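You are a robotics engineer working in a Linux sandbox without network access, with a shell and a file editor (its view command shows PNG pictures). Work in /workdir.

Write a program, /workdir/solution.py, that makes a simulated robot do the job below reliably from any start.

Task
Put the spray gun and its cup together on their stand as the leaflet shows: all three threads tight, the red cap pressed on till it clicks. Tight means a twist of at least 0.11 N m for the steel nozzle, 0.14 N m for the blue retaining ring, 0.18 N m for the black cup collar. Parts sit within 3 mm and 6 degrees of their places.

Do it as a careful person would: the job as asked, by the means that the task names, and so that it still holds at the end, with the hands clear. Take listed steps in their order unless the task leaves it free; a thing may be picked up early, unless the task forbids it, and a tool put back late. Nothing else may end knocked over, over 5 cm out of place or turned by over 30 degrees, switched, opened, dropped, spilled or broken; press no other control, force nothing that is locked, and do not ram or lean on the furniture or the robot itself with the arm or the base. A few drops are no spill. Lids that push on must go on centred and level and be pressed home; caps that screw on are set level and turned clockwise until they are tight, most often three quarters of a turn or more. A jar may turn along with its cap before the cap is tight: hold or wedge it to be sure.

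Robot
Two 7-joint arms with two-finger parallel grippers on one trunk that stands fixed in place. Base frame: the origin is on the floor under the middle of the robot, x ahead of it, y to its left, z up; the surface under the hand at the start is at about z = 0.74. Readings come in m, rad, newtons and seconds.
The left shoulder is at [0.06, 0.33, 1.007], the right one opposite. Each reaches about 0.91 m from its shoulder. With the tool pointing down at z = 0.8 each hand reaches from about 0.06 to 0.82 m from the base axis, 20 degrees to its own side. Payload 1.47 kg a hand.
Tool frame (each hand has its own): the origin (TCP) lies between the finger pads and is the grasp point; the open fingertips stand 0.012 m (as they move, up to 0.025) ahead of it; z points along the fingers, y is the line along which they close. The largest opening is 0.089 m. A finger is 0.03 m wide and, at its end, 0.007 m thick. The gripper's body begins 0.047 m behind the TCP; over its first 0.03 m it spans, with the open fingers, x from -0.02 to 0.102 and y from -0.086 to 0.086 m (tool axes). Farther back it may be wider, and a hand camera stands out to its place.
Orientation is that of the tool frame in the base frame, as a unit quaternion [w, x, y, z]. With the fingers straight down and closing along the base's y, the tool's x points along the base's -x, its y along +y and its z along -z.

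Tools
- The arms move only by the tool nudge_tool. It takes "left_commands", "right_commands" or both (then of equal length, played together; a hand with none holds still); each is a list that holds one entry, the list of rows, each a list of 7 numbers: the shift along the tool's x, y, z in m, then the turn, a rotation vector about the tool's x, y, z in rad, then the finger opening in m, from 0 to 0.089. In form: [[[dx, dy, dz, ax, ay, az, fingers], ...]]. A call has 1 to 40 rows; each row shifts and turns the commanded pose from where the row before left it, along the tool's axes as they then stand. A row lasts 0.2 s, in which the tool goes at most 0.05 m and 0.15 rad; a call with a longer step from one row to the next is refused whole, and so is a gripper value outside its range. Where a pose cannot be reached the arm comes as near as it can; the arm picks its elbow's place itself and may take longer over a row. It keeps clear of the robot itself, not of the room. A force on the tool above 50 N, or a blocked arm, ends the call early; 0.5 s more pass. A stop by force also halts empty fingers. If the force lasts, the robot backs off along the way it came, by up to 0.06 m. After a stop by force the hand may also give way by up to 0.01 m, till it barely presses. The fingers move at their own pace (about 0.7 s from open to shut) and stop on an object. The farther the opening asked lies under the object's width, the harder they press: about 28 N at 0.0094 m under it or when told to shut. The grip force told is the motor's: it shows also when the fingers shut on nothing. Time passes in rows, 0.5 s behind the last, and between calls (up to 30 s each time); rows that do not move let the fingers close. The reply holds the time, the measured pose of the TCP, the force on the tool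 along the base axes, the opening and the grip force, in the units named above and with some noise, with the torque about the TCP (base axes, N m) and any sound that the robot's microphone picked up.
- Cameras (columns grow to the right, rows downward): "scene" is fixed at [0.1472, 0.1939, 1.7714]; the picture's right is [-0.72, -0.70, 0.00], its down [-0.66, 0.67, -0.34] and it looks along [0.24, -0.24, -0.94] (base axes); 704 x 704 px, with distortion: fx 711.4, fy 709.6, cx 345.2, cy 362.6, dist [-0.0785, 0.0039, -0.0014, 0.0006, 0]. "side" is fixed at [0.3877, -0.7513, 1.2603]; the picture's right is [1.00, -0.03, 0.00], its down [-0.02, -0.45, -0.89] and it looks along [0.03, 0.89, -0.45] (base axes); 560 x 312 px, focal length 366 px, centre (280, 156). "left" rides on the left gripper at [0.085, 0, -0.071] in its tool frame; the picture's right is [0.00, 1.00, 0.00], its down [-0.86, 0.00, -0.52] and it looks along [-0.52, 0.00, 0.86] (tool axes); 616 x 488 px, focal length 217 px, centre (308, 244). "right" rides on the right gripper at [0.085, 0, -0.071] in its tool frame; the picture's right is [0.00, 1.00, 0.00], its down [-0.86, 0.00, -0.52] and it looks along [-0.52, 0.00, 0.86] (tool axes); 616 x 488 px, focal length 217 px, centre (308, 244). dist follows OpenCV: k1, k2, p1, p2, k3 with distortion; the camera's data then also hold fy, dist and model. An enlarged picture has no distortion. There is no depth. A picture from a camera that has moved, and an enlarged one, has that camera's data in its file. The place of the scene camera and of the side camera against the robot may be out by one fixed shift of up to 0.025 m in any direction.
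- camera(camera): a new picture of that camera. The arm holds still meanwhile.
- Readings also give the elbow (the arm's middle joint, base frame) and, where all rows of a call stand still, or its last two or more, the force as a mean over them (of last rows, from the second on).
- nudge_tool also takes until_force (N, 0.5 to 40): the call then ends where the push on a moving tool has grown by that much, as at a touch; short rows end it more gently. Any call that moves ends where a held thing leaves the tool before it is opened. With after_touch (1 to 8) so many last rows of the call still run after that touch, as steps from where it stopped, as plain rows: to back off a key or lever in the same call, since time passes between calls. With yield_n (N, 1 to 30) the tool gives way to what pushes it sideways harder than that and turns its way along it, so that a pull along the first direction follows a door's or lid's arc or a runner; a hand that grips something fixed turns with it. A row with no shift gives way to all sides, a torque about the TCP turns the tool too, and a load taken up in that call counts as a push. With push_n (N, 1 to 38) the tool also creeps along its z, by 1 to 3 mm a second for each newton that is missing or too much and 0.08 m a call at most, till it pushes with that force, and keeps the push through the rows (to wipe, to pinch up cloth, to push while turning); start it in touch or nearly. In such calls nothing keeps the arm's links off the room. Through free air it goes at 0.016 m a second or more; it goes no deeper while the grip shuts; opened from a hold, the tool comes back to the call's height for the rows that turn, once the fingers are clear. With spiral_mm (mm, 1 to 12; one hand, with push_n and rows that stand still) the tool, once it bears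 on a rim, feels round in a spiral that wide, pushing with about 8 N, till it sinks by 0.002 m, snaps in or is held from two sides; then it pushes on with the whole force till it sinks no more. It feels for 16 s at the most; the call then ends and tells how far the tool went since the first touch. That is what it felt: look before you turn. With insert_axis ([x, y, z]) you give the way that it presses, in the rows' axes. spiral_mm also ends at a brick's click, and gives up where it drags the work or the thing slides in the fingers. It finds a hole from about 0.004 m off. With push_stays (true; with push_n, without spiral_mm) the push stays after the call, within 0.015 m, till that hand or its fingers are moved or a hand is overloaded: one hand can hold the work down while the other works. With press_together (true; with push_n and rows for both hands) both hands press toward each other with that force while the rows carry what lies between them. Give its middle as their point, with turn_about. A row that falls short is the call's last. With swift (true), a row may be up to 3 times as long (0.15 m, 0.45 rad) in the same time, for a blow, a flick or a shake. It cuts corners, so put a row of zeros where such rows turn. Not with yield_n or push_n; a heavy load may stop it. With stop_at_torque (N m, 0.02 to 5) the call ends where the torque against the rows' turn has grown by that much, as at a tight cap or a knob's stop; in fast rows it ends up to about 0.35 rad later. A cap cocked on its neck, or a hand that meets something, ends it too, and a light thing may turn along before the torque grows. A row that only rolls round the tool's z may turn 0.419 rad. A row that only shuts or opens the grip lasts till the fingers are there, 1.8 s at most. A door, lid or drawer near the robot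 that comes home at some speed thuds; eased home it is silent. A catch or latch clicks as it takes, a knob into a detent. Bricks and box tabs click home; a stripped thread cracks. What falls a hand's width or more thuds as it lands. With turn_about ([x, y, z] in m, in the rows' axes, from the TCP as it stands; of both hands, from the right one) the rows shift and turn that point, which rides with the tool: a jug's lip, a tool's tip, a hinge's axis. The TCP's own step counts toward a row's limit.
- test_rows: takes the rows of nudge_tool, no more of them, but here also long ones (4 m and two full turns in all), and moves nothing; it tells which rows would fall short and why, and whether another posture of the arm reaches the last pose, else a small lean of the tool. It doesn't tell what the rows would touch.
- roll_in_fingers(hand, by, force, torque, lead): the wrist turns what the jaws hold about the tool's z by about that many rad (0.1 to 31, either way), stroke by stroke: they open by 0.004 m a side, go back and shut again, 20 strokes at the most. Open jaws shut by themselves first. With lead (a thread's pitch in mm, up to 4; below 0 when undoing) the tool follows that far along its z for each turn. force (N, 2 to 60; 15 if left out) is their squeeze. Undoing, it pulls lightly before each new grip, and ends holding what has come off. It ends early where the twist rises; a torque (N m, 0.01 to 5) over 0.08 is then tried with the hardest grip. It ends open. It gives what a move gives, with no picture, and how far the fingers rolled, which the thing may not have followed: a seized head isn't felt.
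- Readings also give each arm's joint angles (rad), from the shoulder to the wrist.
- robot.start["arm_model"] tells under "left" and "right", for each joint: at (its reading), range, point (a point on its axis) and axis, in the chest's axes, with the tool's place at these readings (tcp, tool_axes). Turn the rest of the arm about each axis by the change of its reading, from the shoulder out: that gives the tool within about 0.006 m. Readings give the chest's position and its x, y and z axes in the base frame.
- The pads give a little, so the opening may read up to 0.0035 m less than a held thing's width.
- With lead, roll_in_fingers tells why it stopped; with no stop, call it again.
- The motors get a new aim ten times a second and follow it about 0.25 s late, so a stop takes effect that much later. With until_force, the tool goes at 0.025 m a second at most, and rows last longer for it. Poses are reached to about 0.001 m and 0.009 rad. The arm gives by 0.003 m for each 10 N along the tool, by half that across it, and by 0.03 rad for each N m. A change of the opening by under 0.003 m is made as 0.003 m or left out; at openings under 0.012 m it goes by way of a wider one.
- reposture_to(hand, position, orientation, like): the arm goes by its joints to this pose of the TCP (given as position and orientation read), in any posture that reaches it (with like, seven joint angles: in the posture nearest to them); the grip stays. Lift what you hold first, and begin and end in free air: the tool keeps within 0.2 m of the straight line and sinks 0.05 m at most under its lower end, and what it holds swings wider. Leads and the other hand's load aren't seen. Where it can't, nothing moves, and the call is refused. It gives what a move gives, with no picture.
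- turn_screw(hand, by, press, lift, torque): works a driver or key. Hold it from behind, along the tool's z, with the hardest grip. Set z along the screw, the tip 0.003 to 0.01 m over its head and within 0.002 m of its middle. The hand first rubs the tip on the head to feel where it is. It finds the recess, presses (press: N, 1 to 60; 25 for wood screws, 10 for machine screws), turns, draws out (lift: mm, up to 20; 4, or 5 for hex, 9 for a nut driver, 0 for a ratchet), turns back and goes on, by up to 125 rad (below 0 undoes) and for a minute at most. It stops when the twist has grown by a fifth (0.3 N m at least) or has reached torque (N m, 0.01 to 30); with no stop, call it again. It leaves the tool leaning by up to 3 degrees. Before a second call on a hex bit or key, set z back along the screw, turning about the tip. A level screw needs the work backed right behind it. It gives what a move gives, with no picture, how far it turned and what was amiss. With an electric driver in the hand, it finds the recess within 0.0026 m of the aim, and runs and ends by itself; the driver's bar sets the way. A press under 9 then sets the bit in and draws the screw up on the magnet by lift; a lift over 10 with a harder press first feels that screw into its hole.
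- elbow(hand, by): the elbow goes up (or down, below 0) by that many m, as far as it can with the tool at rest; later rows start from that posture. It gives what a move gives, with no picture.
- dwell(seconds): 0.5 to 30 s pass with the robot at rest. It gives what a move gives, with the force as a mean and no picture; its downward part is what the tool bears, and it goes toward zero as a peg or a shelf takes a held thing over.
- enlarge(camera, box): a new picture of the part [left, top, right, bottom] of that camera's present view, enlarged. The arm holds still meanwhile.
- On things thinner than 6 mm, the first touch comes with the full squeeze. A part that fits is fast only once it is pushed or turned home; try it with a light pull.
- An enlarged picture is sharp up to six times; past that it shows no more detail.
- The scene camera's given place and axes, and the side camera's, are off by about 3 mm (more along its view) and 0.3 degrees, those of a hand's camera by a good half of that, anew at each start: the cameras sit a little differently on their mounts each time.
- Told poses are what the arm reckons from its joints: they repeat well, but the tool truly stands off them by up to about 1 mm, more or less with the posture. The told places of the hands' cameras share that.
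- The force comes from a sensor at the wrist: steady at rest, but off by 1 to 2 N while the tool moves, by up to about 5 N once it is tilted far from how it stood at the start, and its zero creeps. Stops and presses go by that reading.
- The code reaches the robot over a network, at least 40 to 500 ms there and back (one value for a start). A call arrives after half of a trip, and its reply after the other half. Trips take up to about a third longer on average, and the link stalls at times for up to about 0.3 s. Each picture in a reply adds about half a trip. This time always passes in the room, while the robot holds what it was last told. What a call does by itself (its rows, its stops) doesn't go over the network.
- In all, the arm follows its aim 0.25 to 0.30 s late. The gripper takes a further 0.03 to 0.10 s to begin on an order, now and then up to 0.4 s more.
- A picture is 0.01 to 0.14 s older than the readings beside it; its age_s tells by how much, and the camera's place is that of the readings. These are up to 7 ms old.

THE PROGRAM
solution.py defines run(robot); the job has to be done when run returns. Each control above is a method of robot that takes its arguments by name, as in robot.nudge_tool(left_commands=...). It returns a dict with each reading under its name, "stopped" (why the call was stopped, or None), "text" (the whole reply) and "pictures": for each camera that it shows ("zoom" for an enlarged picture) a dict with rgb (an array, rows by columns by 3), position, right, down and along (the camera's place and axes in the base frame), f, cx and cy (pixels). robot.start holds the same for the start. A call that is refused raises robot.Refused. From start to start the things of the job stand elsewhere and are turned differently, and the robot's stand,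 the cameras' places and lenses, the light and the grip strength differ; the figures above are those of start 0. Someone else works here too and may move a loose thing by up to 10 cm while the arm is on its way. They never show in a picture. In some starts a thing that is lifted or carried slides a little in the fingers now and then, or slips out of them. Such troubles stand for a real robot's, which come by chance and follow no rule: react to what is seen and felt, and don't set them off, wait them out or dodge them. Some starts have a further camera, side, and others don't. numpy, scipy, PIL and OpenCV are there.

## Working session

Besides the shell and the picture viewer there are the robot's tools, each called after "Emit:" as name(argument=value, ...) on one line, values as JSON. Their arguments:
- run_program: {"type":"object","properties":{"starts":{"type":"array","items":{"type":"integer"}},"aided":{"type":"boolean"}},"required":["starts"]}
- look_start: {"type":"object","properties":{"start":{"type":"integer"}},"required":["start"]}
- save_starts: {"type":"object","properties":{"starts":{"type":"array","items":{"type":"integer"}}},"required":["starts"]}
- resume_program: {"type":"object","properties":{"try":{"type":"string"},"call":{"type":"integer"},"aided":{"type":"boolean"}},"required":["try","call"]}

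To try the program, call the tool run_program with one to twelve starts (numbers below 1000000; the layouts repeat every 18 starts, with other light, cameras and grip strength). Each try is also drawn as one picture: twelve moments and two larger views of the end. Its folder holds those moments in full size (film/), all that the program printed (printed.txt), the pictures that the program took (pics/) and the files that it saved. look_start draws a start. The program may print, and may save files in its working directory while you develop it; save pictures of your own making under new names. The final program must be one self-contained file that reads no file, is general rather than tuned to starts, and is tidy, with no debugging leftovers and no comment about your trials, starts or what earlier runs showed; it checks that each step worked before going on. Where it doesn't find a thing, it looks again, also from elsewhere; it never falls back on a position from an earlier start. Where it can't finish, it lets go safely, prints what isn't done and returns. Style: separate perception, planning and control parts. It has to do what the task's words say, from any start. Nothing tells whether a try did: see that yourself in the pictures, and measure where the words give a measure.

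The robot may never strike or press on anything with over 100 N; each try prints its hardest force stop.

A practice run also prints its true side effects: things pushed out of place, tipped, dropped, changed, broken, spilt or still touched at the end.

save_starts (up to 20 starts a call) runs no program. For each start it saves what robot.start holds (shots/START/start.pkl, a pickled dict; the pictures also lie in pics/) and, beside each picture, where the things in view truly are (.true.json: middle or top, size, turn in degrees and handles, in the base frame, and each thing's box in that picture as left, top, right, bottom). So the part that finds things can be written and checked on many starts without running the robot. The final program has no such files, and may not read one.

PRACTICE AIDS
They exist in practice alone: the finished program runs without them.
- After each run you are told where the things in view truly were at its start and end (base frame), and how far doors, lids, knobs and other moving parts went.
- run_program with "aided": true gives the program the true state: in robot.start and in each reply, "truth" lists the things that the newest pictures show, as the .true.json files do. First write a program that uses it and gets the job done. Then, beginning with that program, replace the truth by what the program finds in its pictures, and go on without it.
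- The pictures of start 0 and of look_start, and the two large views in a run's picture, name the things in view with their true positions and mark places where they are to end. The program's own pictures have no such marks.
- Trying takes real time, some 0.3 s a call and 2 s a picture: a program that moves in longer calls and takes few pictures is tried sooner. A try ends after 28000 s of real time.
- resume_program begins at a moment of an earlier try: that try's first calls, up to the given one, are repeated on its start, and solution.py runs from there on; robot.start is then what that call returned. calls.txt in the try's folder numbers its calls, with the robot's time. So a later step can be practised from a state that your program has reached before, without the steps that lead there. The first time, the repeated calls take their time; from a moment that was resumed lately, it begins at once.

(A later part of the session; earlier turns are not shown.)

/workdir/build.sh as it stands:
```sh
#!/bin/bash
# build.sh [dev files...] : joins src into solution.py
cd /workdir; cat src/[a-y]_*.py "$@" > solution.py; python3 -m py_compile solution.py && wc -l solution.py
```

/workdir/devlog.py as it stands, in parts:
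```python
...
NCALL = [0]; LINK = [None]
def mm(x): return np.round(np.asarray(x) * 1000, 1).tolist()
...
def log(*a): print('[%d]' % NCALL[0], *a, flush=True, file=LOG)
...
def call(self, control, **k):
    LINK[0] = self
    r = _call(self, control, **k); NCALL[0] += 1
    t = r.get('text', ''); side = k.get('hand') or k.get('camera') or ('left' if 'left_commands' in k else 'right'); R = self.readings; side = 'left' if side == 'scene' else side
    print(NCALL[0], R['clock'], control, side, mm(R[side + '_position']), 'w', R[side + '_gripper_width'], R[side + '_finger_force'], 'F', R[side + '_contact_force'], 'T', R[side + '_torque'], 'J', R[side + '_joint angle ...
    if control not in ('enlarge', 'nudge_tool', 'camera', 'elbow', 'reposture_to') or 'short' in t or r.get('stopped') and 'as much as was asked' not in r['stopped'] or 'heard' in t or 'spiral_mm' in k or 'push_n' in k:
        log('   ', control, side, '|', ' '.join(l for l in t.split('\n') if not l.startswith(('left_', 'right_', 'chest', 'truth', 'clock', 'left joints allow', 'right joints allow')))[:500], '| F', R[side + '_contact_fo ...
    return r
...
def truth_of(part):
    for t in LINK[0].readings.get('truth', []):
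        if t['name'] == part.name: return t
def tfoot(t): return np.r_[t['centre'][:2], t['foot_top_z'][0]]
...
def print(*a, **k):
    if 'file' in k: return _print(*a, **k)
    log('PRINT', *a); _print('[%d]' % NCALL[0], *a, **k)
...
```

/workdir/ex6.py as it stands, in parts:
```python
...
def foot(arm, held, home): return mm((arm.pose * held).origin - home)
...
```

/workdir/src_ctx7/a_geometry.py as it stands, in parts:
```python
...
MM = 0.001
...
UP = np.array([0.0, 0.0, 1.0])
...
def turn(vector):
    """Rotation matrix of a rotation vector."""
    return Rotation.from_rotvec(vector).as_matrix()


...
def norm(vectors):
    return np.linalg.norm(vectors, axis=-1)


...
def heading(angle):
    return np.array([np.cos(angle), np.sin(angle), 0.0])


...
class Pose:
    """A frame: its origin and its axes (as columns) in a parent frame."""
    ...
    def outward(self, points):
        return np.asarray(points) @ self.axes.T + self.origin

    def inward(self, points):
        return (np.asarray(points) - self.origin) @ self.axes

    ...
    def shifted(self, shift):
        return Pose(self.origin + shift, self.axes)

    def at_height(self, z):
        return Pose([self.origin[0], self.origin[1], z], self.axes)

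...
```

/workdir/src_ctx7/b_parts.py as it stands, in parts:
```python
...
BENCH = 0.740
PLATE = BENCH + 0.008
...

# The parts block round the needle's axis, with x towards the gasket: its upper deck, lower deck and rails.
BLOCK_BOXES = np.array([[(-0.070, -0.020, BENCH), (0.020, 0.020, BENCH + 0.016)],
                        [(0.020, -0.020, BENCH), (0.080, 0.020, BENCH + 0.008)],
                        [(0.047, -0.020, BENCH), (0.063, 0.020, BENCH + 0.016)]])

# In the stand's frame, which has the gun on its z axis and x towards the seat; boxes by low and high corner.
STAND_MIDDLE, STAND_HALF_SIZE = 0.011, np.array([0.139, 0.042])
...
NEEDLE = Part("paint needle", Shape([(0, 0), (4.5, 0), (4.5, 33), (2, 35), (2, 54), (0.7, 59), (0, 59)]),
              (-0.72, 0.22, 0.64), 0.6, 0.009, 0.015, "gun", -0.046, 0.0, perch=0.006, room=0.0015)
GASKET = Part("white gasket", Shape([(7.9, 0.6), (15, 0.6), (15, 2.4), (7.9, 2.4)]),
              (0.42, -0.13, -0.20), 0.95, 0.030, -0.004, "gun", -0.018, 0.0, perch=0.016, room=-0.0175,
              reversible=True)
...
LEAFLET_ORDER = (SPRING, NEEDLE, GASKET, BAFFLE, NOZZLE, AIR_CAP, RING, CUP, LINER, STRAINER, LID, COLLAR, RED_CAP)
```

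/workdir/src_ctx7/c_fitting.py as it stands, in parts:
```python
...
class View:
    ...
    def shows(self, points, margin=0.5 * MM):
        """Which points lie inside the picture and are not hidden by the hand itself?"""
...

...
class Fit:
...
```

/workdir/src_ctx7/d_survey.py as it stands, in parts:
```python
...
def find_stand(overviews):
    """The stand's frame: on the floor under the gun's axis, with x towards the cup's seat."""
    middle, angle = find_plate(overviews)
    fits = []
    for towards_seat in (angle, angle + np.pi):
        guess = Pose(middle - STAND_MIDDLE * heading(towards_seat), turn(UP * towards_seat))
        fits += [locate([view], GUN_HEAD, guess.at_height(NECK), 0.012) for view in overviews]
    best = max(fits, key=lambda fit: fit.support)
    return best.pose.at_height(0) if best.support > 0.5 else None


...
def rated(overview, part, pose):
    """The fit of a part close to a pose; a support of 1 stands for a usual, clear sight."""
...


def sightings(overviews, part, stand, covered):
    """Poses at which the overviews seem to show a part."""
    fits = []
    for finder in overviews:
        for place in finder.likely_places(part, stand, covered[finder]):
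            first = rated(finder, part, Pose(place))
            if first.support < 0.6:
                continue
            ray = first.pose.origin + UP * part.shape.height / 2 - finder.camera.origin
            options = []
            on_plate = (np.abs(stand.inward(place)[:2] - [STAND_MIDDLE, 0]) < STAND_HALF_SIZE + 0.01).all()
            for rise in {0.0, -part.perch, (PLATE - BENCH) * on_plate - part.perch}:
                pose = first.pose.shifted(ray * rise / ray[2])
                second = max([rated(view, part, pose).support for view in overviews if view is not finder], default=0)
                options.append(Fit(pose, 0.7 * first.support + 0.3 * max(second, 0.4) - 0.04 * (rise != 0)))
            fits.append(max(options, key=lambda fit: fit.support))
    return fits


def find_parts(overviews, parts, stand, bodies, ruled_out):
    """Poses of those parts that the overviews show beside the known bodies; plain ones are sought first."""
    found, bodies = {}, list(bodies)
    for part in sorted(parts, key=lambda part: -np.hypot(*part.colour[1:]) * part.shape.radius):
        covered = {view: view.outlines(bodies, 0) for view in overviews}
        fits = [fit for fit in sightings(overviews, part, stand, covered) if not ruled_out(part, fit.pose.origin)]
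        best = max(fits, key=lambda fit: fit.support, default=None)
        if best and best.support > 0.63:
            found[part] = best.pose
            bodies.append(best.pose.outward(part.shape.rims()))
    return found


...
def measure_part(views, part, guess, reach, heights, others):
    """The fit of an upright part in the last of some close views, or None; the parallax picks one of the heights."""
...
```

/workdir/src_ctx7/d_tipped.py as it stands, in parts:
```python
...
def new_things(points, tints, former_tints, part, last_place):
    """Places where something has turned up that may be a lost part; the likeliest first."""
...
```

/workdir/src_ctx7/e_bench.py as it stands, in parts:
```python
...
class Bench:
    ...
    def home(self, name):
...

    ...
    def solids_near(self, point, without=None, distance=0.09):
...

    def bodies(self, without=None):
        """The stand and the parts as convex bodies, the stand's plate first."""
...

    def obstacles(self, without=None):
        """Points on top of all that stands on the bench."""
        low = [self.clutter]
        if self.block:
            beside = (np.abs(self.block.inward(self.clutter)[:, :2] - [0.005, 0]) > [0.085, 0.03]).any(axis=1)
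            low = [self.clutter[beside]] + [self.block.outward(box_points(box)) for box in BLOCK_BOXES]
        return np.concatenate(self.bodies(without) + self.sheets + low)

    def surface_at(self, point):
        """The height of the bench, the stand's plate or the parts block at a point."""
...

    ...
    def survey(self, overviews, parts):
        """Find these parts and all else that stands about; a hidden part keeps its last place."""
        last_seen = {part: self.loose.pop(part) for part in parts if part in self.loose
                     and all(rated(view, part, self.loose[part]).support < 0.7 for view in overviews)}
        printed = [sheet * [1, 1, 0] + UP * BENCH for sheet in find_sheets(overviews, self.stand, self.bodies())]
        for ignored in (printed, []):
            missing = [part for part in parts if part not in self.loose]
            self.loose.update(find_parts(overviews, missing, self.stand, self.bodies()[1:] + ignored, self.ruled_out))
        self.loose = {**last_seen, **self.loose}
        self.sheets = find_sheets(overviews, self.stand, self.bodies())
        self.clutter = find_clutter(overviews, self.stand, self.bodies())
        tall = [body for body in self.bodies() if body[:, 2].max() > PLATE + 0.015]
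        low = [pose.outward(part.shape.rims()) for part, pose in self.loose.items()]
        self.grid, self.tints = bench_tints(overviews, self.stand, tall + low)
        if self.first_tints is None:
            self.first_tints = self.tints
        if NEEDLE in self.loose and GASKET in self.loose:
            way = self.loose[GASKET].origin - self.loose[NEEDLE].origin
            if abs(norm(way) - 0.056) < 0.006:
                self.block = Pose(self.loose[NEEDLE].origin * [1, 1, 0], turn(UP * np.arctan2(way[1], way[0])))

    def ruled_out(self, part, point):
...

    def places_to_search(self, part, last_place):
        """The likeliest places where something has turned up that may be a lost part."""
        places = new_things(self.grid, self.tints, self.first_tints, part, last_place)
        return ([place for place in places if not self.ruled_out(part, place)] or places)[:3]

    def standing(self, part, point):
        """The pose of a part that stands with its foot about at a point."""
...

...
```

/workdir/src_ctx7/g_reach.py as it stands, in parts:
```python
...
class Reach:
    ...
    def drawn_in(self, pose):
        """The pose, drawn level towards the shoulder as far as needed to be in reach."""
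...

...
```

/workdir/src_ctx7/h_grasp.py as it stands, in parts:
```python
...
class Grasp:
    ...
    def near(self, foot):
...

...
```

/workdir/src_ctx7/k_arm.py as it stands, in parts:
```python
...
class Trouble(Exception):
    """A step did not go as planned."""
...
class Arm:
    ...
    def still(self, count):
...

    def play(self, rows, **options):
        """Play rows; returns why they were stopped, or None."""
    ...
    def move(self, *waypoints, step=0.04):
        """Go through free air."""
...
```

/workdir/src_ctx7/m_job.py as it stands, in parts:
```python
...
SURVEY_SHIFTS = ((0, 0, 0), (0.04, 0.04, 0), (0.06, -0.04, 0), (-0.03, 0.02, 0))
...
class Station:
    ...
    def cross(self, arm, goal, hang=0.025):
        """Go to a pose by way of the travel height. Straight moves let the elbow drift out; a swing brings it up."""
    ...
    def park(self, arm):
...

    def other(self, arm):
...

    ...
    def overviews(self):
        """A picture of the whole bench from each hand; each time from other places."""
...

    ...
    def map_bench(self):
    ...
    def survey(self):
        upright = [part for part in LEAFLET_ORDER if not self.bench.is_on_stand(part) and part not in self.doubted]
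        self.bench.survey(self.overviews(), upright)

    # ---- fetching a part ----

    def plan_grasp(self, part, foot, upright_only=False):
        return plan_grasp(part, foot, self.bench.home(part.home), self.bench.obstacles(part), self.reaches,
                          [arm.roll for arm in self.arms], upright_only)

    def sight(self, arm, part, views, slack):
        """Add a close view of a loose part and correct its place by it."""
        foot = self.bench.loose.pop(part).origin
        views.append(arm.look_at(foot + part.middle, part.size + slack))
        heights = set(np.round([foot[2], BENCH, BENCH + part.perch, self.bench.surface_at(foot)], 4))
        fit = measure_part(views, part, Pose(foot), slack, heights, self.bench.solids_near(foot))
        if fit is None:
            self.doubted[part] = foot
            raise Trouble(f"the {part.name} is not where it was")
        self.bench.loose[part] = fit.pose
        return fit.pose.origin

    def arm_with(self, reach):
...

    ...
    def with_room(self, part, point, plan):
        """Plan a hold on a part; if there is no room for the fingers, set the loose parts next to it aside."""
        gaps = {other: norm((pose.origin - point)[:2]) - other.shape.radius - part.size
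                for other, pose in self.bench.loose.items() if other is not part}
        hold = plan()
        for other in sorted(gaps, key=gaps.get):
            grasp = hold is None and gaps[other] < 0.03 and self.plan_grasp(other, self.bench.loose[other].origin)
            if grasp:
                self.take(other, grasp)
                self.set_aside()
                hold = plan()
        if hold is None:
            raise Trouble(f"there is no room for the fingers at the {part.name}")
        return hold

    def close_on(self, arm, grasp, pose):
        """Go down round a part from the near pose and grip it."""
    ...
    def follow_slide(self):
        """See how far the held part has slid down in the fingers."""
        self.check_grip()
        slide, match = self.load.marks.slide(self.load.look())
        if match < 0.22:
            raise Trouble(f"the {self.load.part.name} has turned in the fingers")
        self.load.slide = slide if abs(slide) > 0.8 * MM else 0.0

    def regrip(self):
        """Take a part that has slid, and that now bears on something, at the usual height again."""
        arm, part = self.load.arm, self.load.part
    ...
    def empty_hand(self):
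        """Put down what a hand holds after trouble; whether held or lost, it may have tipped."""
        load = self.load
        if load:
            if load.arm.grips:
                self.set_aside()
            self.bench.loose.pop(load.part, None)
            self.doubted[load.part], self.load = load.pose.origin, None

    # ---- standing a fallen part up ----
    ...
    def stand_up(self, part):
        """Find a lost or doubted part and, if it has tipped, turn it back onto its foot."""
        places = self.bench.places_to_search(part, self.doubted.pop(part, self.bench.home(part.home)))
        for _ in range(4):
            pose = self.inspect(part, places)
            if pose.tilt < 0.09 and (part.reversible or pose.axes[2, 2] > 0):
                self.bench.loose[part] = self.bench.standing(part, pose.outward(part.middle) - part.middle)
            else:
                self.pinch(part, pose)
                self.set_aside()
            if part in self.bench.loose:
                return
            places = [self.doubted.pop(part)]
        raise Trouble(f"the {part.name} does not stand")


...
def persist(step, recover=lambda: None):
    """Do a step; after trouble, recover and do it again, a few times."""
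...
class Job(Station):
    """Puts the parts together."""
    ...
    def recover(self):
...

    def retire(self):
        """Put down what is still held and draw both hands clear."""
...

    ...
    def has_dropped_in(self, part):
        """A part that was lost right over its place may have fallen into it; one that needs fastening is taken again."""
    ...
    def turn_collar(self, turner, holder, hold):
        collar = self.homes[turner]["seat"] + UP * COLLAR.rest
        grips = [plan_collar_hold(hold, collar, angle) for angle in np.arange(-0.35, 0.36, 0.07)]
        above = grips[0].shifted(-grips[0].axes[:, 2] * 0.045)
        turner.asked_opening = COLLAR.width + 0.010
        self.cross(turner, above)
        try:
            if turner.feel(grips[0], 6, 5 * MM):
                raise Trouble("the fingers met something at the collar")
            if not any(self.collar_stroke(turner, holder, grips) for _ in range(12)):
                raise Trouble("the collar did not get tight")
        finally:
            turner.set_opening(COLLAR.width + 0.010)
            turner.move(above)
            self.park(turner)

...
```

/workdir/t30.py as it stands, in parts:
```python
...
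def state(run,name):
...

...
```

View /workdir/pics/g.png

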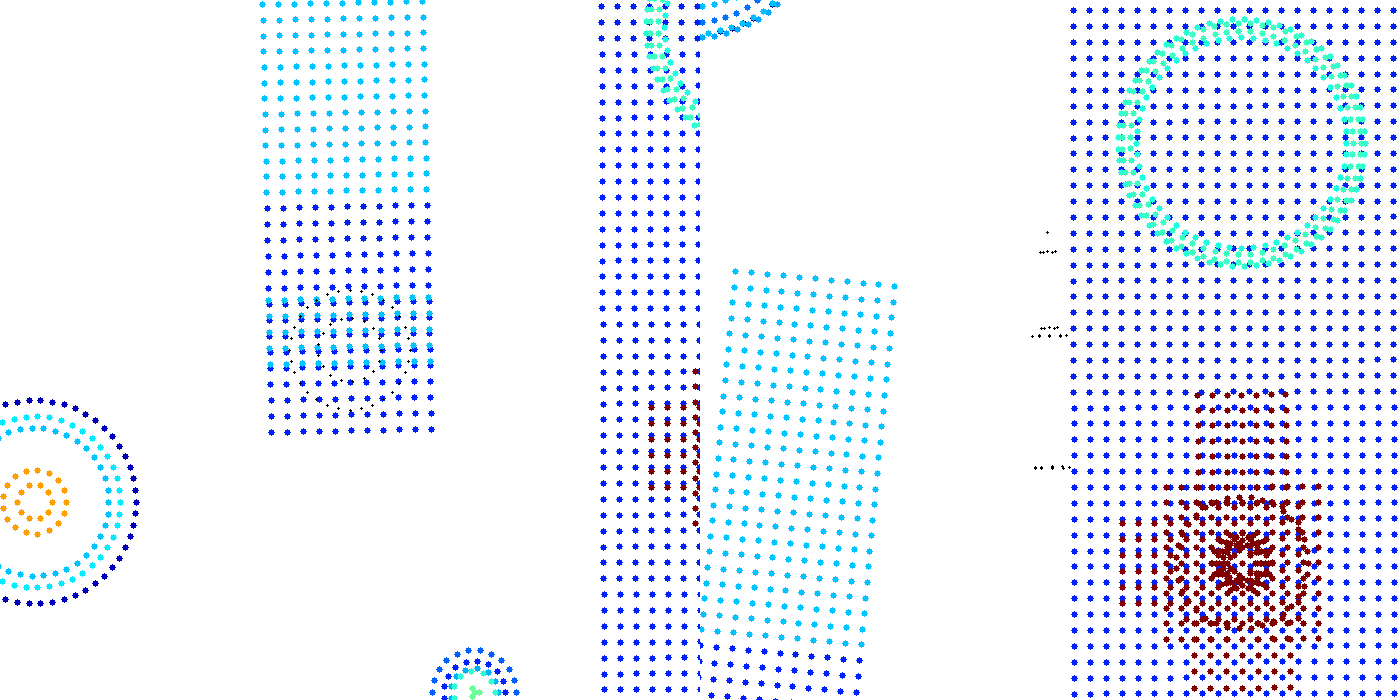

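```bash
cd /workdir
python3 - <<'E'
import re
def sub(f,a,b):
    s=open(f).read(); assert s.count(a)==1,(f,a,s.count(a)); open(f,'w').write(s.replace(a,b))
sub('src/d_survey.py','''            if first.support < 0.6:
                continue
            ray = first.pose.origin + UP * part.shape.height / 2 - finder.camera.origin
            options = []
            on_plate = (np.abs(stand.inward(place)[:2] - [STAND_MIDDLE, 0]) < STAND_HALF_SIZE + 0.01).all()
            for rise in {0.0, -part.perch, (PLATE - BENCH) * on_plate - part.perch}:
                pose = first.pose.shifted(ray * rise / ray[2])
                second = max([rated(view, part, pose).support for view in overviews if view is not finder], default=0)
                options.append(Fit(pose, 0.7 * first.support + 0.3 * max(second, 0.4) - 0.04 * (rise != 0)))
            fits.append(max(options, key=lambda fit: fit.support))
    return fits
''','''            ray = first.pose.outward(part.middle) - finder.camera.origin
            on_plate = (np.abs(stand.inward(place)[:2] - [STAND_MIDDLE, 0]) < STAND_HALF_SIZE + 0.01).all()
            for rise in {0.0, -part.perch, (PLATE - BENCH) * on_plate - part.perch} if first.support > 0.45 else ():
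                pose = first.pose.shifted(ray * rise / ray[2])
                second = max([max(rated(view, part, pose).support, 0.2) for view in overviews
                              if view is not finder and view.shows(pose.outward([part.middle]))], default=0.45)
                fits.append(Fit(pose, 0.6 * first.support + 0.4 * second - 0.04 * (rise != 0)))
    return fits
''')
sub('src/d_survey.py','best.support > 0.63','best.support > 0.5')
sub('src/e_bench.py','''        for ignored in (printed, []):
            missing = [part for part in parts if part not in self.loose]
            self.loose.update(find_parts(overviews, missing, self.stand, self.bodies()[1:] + ignored, self.ruled_out))
        self.loose = {**last_seen, **self.loose}
''','''        missing = [part for part in parts if part not in self.loose]
        found = find_parts(overviews, missing, self.stand, self.bodies()[1:] + printed, self.ruled_out)
        self.loose.update({**last_seen, **found})
''')
sub('src/e_bench.py','''            way = self.loose[GASKET].origin - self.loose[NEEDLE].origin
            if abs(norm(way) - 0.056) < 0.006:
                self.block = Pose(self.loose[NEEDLE].origin * [1, 1, 0], turn(UP * np.arctan2(way[1], way[0])))
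''','''            way = self.loose[GASKET].origin - self.loose[NEEDLE].origin
            if abs(norm(way[:2]) - NEEDLE_FROM_GASKET) < 0.008:
                self.block = Pose(self.loose[GASKET].origin * [1, 1, 0], turn(UP * np.arctan2(way[1], way[0])))
''')
sub('src/e_bench.py','''            beside = (np.abs(self.block.inward(self.clutter)[:, :2] - [0.005, 0]) > [0.085, 0.03]).any(axis=1)
''','''            beside = (np.abs(self.block.inward(self.clutter)[:, :2] - [-0.050, 0]) > [0.085, 0.03]).any(axis=1)
''')
sub('src/b_parts.py','''# The parts block round the needle's axis, with x towards the gasket: its upper deck, lower deck and rails.
BLOCK_BOXES = np.array([[(-0.070, -0.020, BENCH), (0.020, 0.020, BENCH + 0.016)],
                        [(0.020, -0.020, BENCH), (0.080, 0.020, BENCH + 0.008)],
                        [(0.047, -0.020, BENCH), (0.063, 0.020, BENCH + 0.016)]])
''','''# The parts block round the gasket's axis, with x away from the needle: its upper deck, lower deck and rails.
NEEDLE_FROM_GASKET = 0.055
BLOCK_BOXES = np.array([[(-0.125, -0.020, BENCH), (-0.035, 0.020, BENCH + 0.016)],
                        [(-0.035, -0.020, BENCH), (0.025, 0.020, BENCH + 0.008)],
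                        [(-0.008, -0.020, BENCH), (0.008, 0.020, BENCH + 0.016)]])
''')
sub('src/e_bench.py','''        """The likeliest places where something has turned up that may be a lost part."""
        places = new_things(self.grid, self.tints, self.first_tints, part, last_place)
        return ([place for place in places if not self.ruled_out(part, place)] or places)[:3]
''','''        """The likeliest places where something has turned up that may be a lost part, and then its last place."""
        places = new_things(self.grid, self.tints, self.first_tints, part, last_place)
        places = sorted(places, key=lambda place: self.ruled_out(part, place))[:3]
        return places + [last_place] * (not self.ruled_out(part, last_place))

    def heights_for(self, part, foot):
        """The heights at which a part may stand that is seen about at a foot."""
        surface = self.surface_at(foot)
        return {surface, foot[2], BENCH + part.perch} if part.perch else {surface, max(foot[2], surface)}
''')
sub('src/m_job.py','''        heights = set(np.round([foot[2], BENCH, BENCH + part.perch, self.bench.surface_at(foot)], 4))
        fit = measure_part(views, part, Pose(foot), slack, heights, self.bench.solids_near(foot))
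''','''        fit = measure_part(views, part, Pose(foot), slack, self.bench.heights_for(part, foot), self.bench.solids_near(foot))
''')
sub('src/m_job.py','''        self.load.slide = slide if abs(slide) > 0.8 * MM else 0.0
''','''        self.load.slide = slide if abs(slide) > 0.8 * MM else 0.0
        if self.load.slide > (self.load.part.grip_top - self.load.part.tips) / 2:
            raise Trouble(f"the {self.load.part.name} has slid too far to hang straight")
''')
sub('src/m_job.py','for _ in range(12)):','for _ in range(30)):')
E
grep -n "def take" -A 16 src/m_job.py; cat ex11.py; grep -h "tilt" shots/0/pics/*scene.true.json | head -3; python3 -c "
import json,glob
f=sorted(glob.glob('shots/0/pics/*scene*.true.json')+glob.glob('shots/0/*scene*.true.json'))[0];d=json.load(open(f));print(str(d)[:700])"
```

```text
150:    def take(self, part, grasp=None):
151-        """Pick a loose part up and lift it to the travel height."""
152-        foot = self.bench.loose[part].origin
153-        grasp = grasp or self.with_room(part, foot, lambda: self.plan_grasp(part, foot))
154-        arm = self.arm_with(grasp.reach)
155-        self.park(self.other(arm))
156-        arm.asked_opening = grasp.opening
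157-        self.cross(arm, grasp.gate(foot))
158-        views = []
159-        arm.move(grasp.near(self.sight(arm, part, views, 0.012)))
160-        foot = self.sight(arm, part, views, 0.004)
161-        self.close_on(arm, grasp, Pose(foot, turn(UP * horn_heading(views, Pose(foot))) if part is AIR_CAP else None))
162-        del self.bench.loose[part]
163-        arm.move(arm.pose.shifted(UP * 0.015), grasp.near(foot).shifted(UP * 0.005), grasp.gate(foot))
164-
165-    def with_room(self, part, point, plan):
166-        """Plan a hold on a part; if there is no room for the fingers, set the loose parts next to it aside."""

def run(robot):
    job = Job(robot); job.map_bench()
    rng = np.random.default_rng(int(robot.start['left_position'][0] * 1e5))
    for part in PARTS(rng):
        job.survey_shifts = cycle(SURVEY_SHIFTS)
        try:
            def grab():
                if part in job.doubted or part not in job.bench.loose: job.stand_up(part)
                job.take(part)
            persist(grab, lambda again: job.recover(part, again))
            arm = job.load.arm; gate = arm.pose
            L = job.load
            # let it fall with some tilt
            lean = rng.uniform(0.5, 0.9) * (part is not SPRING) * (0.3 if part is NEEDLE else 1)
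            tool = Pose(gate.origin, turn(gate.axes[:, 1] * (lean if abs(arm.roll - np.pi) < 1.5 else -0.7 * lean)) @ arm.reach.pose(gate.origin, arm.roll).axes)
            arm.move(arm.reach.drawn_in(tool.shifted(-UP * rng.uniform(0.0, 0.06))))
            arm.set_opening(part.width + 0.008); job.link.call('dwell', seconds=1.5)
            job.link.call('camera', camera='scene'); t = truth_of(part)
            log('DROP', part.name, 'from', mm(L.pose.origin), '->', t and (mm(t['centre']), 'tilt', t['tilt']))
        except Trouble as e:
            print('SETUP', part.name, e); job.load = None; continue
        try:
            job.recover(part, False)
            def back():
                if part in job.doubted or part not in job.bench.loose: job.stand_up(part)
                job.take(part); job.set_aside()
            persist(back, lambda again: job.recover(part, again))
            tt = truth_of(part); print('RESULT', part.name, t and t['tilt'], '->', tt and tt['tilt'])
        except Trouble as e:
            print('FAILED', part.name, t and t['tilt'], e); job.load = None
            job.survey()
    job.retire()
def PARTS(rng):
    return [SPRING, NEEDLE] + [LEAFLET_ORDER[i] for i in sorted(rng.choice(np.arange(2, 13), 3, replace=False))]
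{"time_s": 0.0, "things": [{"name": "needle spring", "centre": [0.427, 0.088, 0.752], "size": [0.009, 0.009, 0.024], "yaw": -104.0, "tilt": 0, "foot_top_z": [0.74, 0.764]}, {"name": "paint needle", "centre": [0.393, -0.004, 0.775], "size": [0.009, 0.009, 0.059], "yaw": -119.0, "tilt": 0, "foot_top_z": [0.746, 0.805], "box": [316, 381, 323, 396]}, {"name": "white gasket", "centre": [0.367, -0.052, 0.757], "size": [0.03, 0.03, 0.003], "yaw": -119.0, "tilt": 0, "foot_top_z": [0.756, 0.759], "box": [344, 372, 364, 392]}, {"name": "black baffle ring", "centre": [0.401, -0.244, 0.744], "size": [0.03, 0.03, 0.009], "yaw": 102.0, "tilt": 0, "foot_top_z": [0.74, 0.749], "box": [411, 280, 430, 299]}, {"name": "brass air cap", "centre": [0.448, -0.179, 0.758], "size": [0.031, 0.031, 0.037], "yaw": 33.0, "tilt": 0, "foot_top_z": [0.74, 0.777], "box": [362, 285, 382, 307]}, {"name": "grey outer cup", "centre": [0.344, 0.193, 0.772], "size": [0.052, 0.052, 0.064], "yaw": 19.0, "tilt": 0, "foot_top_z": [0.74, 0.804], "box": [224, 485, 267, 529]}, {"name": "white cup liner", "centre": [0.519, 0.297, 0.769], "size": [0.051, 0.051, 0.058], "yaw": 87.0, "tilt": 0, "foot_top_z": [0.74, 0.798], "box": [88, 465, 132, 493]}, {"name": "green strainer", "centre": [0.431, 0.207, 0.751], "size": [0.051, 0.051, 0.022], "yaw": -112.0, "tilt": 0, "foot_top_z": [0.74, 0.762], "box": [184, 460, 219, 493]}, {"name": "yellow cup lid", "centre": [0.377, 0.347, 0.758], "size": [0.051, 0.051, 0.036], "yaw": -87.0, "tilt": 0, "foot_top_z": [0.74, 0.776], "box": [137, 553, 173, 590]}, {"name": "steel nozzle", "centre": [0.305, 0.014, 0.752], "size": [0.021, 0.021, 0.024], "yaw": 163.0, "tilt": 0, "foot_top_z": [0.74, 0.764], "box": [346, 434, 361, 450]}, {"name": "blue retaining ring", "centre": [0.649, -0.053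, 0.753], "size": [0.043, 0.043, 0.026], "yaw": -92.0, "tilt": 0, "foot_top_z": [0.74, 0.766], "box": [215, 253, 243, 283]}, {"name": "black cup collar", "centre": [0.618, 0.176, 0.748], "size": [0.06, 0.06, 0.016], "yaw": 78.0, "tilt": 0, "foot_top_z": [0.74, 0.756]}, {"name": "red spout cap", "centre": [0.645, -0.176, 0.748], "size": [0.022, 0.022, 0.017], "yaw": -102.0, "tilt": 0, "foot_top_z": [0.74, 0.757], "box": [278, 216, 292, 232]}, {"name": "parts block", "centre": [0.391, -0.009, 0.748], "size": [0.15, 0.04, 0.016], "yaw": -119.0, "tilt": 0, "foot_top_z": [0.74, 0.756], "box": [271, 369, 374, 420]}]}
{'time_s': 0.0, 'things': [{'name': 'needle spring', 'centre': [0.427, 0.088, 0.752], 'size': [0.009, 0.009, 0.024], 'yaw': -104.0, 'tilt': 0, 'foot_top_z': [0.74, 0.764]}, {'name': 'paint needle', 'centre': [0.393, -0.004, 0.775], 'size': [0.009, 0.009, 0.059], 'yaw': -119.0, 'tilt': 0, 'foot_top_z': [0.746, 0.805], 'box': [316, 381, 323, 396]}, {'name': 'white gasket', 'centre': [0.367, -0.052, 0.757], 'size': [0.03, 0.03, 0.003], 'yaw': -119.0, 'tilt': 0, 'foot_top_z': [0.756, 0.759], 'box': [344, 372, 364, 392]}, {'name': 'black baffle ring', 'centre': [0.401, -0.244, 0.744], 'size': [0.03, 0.03, 0.009], 'yaw': 102.0, 'tilt': 0, 'foot_top_z': [0.74, 0.749], 'box': [411, 280, 430, 299]}, 
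```

```bash
cd /workdir && python3 - <<'E'
def sub(f,a,b):
    s=open(f).read(); assert s.count(a)==1,(f,a,s.count(a)); open(f,'w').write(s.replace(a,b))
sub('src/m_job.py','''        if hold is None:
            raise Trouble(f"there is no room for the fingers at the {part.name}")
''','''        if hold is None:
            self.doubt(part, point)
            raise Trouble(f"there is no room for the fingers at the {part.name}")
''')
sub('src/m_job.py','''        self.bench.survey(self.overviews(), upright)

''','''        self.bench.survey(self.overviews(), upright)

    def doubt(self, part, place):
        self.bench.loose.pop(part, None)
        self.doubted[part] = place

''')
sub('src/m_job.py','''            self.bench.loose.pop(load.part, None)
            self.doubted[load.part], self.load = load.pose.origin, None
''','''            self.doubt(load.part, load.pose.origin)
            self.load = None
''')
sub('src/m_job.py','''            if pose.tilt < 0.09 and (part.reversible or pose.axes[2, 2] > 0):
                self.bench.loose[part] = self.bench.standing(part, pose.outward(part.middle) - part.middle)
''','''            standing = self.bench.standing(part, pose.outward(part.middle) - part.middle)
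            if pose.tilt < 0.09 and (part.reversible or pose.axes[2, 2] > 0) and self.plan_grasp(part, standing.origin):
                self.bench.loose[part] = standing
''')
E
cat > ex14.py <<'E'

def run(robot):
    job = Job(robot); job.map_bench()
    rng = np.random.default_rng(int(robot.start['left_position'][0] * 1e5) + SEED)
    for part in [LEAFLET_ORDER[i] for i in sorted(rng.choice(13, COUNT, replace=False, p=WEIGHTS / WEIGHTS.sum()))]:
        job.survey_shifts = cycle(SURVEY_SHIFTS); t = None
        try:
            def grab():
                if part not in job.bench.loose: job.stand_up(part)
                foot = job.bench.loose[part].origin
                grasp = job.with_room(part, foot, lambda: job.plan_grasp(part, foot)); arm = job.arm_with(grasp.reach)
                job.park(job.other(arm)); arm.asked_opening = grasp.opening; job.cross(arm, grasp.gate(foot)); views = []
                arm.move(grasp.near(job.sight(arm, part, views, 0.012))); foot = job.sight(arm, part, views, 0.004)
                job.close_on(arm, grasp, Pose(foot)); del job.bench.loose[part]
                return arm, grasp, foot
            arm, grasp, foot = persist(grab, job.recover)
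            gate = grasp.gate(foot); tilt = turn(heading(rng.uniform(0, 6.28)) * rng.uniform(0.0, 0.3))
            way = [arm.pose.shifted(UP * 0.015), grasp.near(foot).shifted(UP * 0.005), arm.reach.drawn_in(Pose(gate.origin, tilt @ gate.axes))]
            if rng.uniform() < 0.25:
                arm.move(*way); way = [arm.reach.drawn_in(Pose(job.bench.home(part.home), way[-1].axes).at_height(way[-1].origin[2]))]
            rows = arm.rows(way); first = rng.integers(min(2, len(rows) - 1), len(rows))
            for r in rows[first:]: r[6] = grasp.opening
            arm.asked_opening = grasp.opening; arm.play(rows[:first + 2] + arm.still(1)); job.link.call('dwell', seconds=3)
            job.link.call('camera', camera='scene'); t = truth_of(part)
            log('DROP', part.name, 'from', mm(foot), '->', t and (mm(t['centre']), 'tilt', t['tilt']))
        except Trouble as e:
            log('SETUP', part.name, e)
            if job.load is None: continue
        n0 = NCALL[0]; why = []
        for attempt in range(3):
            try:
                job.recover()
                if job.has_dropped_in(part): job.bench.fitted.append(part); why.append('dropped in'); break
                job.stand_up(part); foot = job.bench.loose[part].origin
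                break
            except Trouble as e: why.append(str(e)); log('TROUBLE', e)
        else: why.append('FAILED')
        job.link.call('camera', camera='scene'); tt = truth_of(part)
        off = tt and part in job.bench.loose and round(1000 * norm(tfoot(tt) - job.bench.loose[part].origin))
        print(part.name, t and (mm(t['centre']), t['tilt']), '->', tt and tt['tilt'], 'off', off, NCALL[0] - n0, why)
        if job.load:
            try: job.empty_hand()
            except Trouble as e: print('stuck', e); break
    job.retire()
SEED, COUNT = 1, 6
WEIGHTS = np.array([2, 2, 1, 1, 2, 2, 2, 1.5, 1.5, 1, 1.5, 1.5, 2.0])
E
./build.sh devlog.py ex14.py
```

```text
2287 solution.py
```

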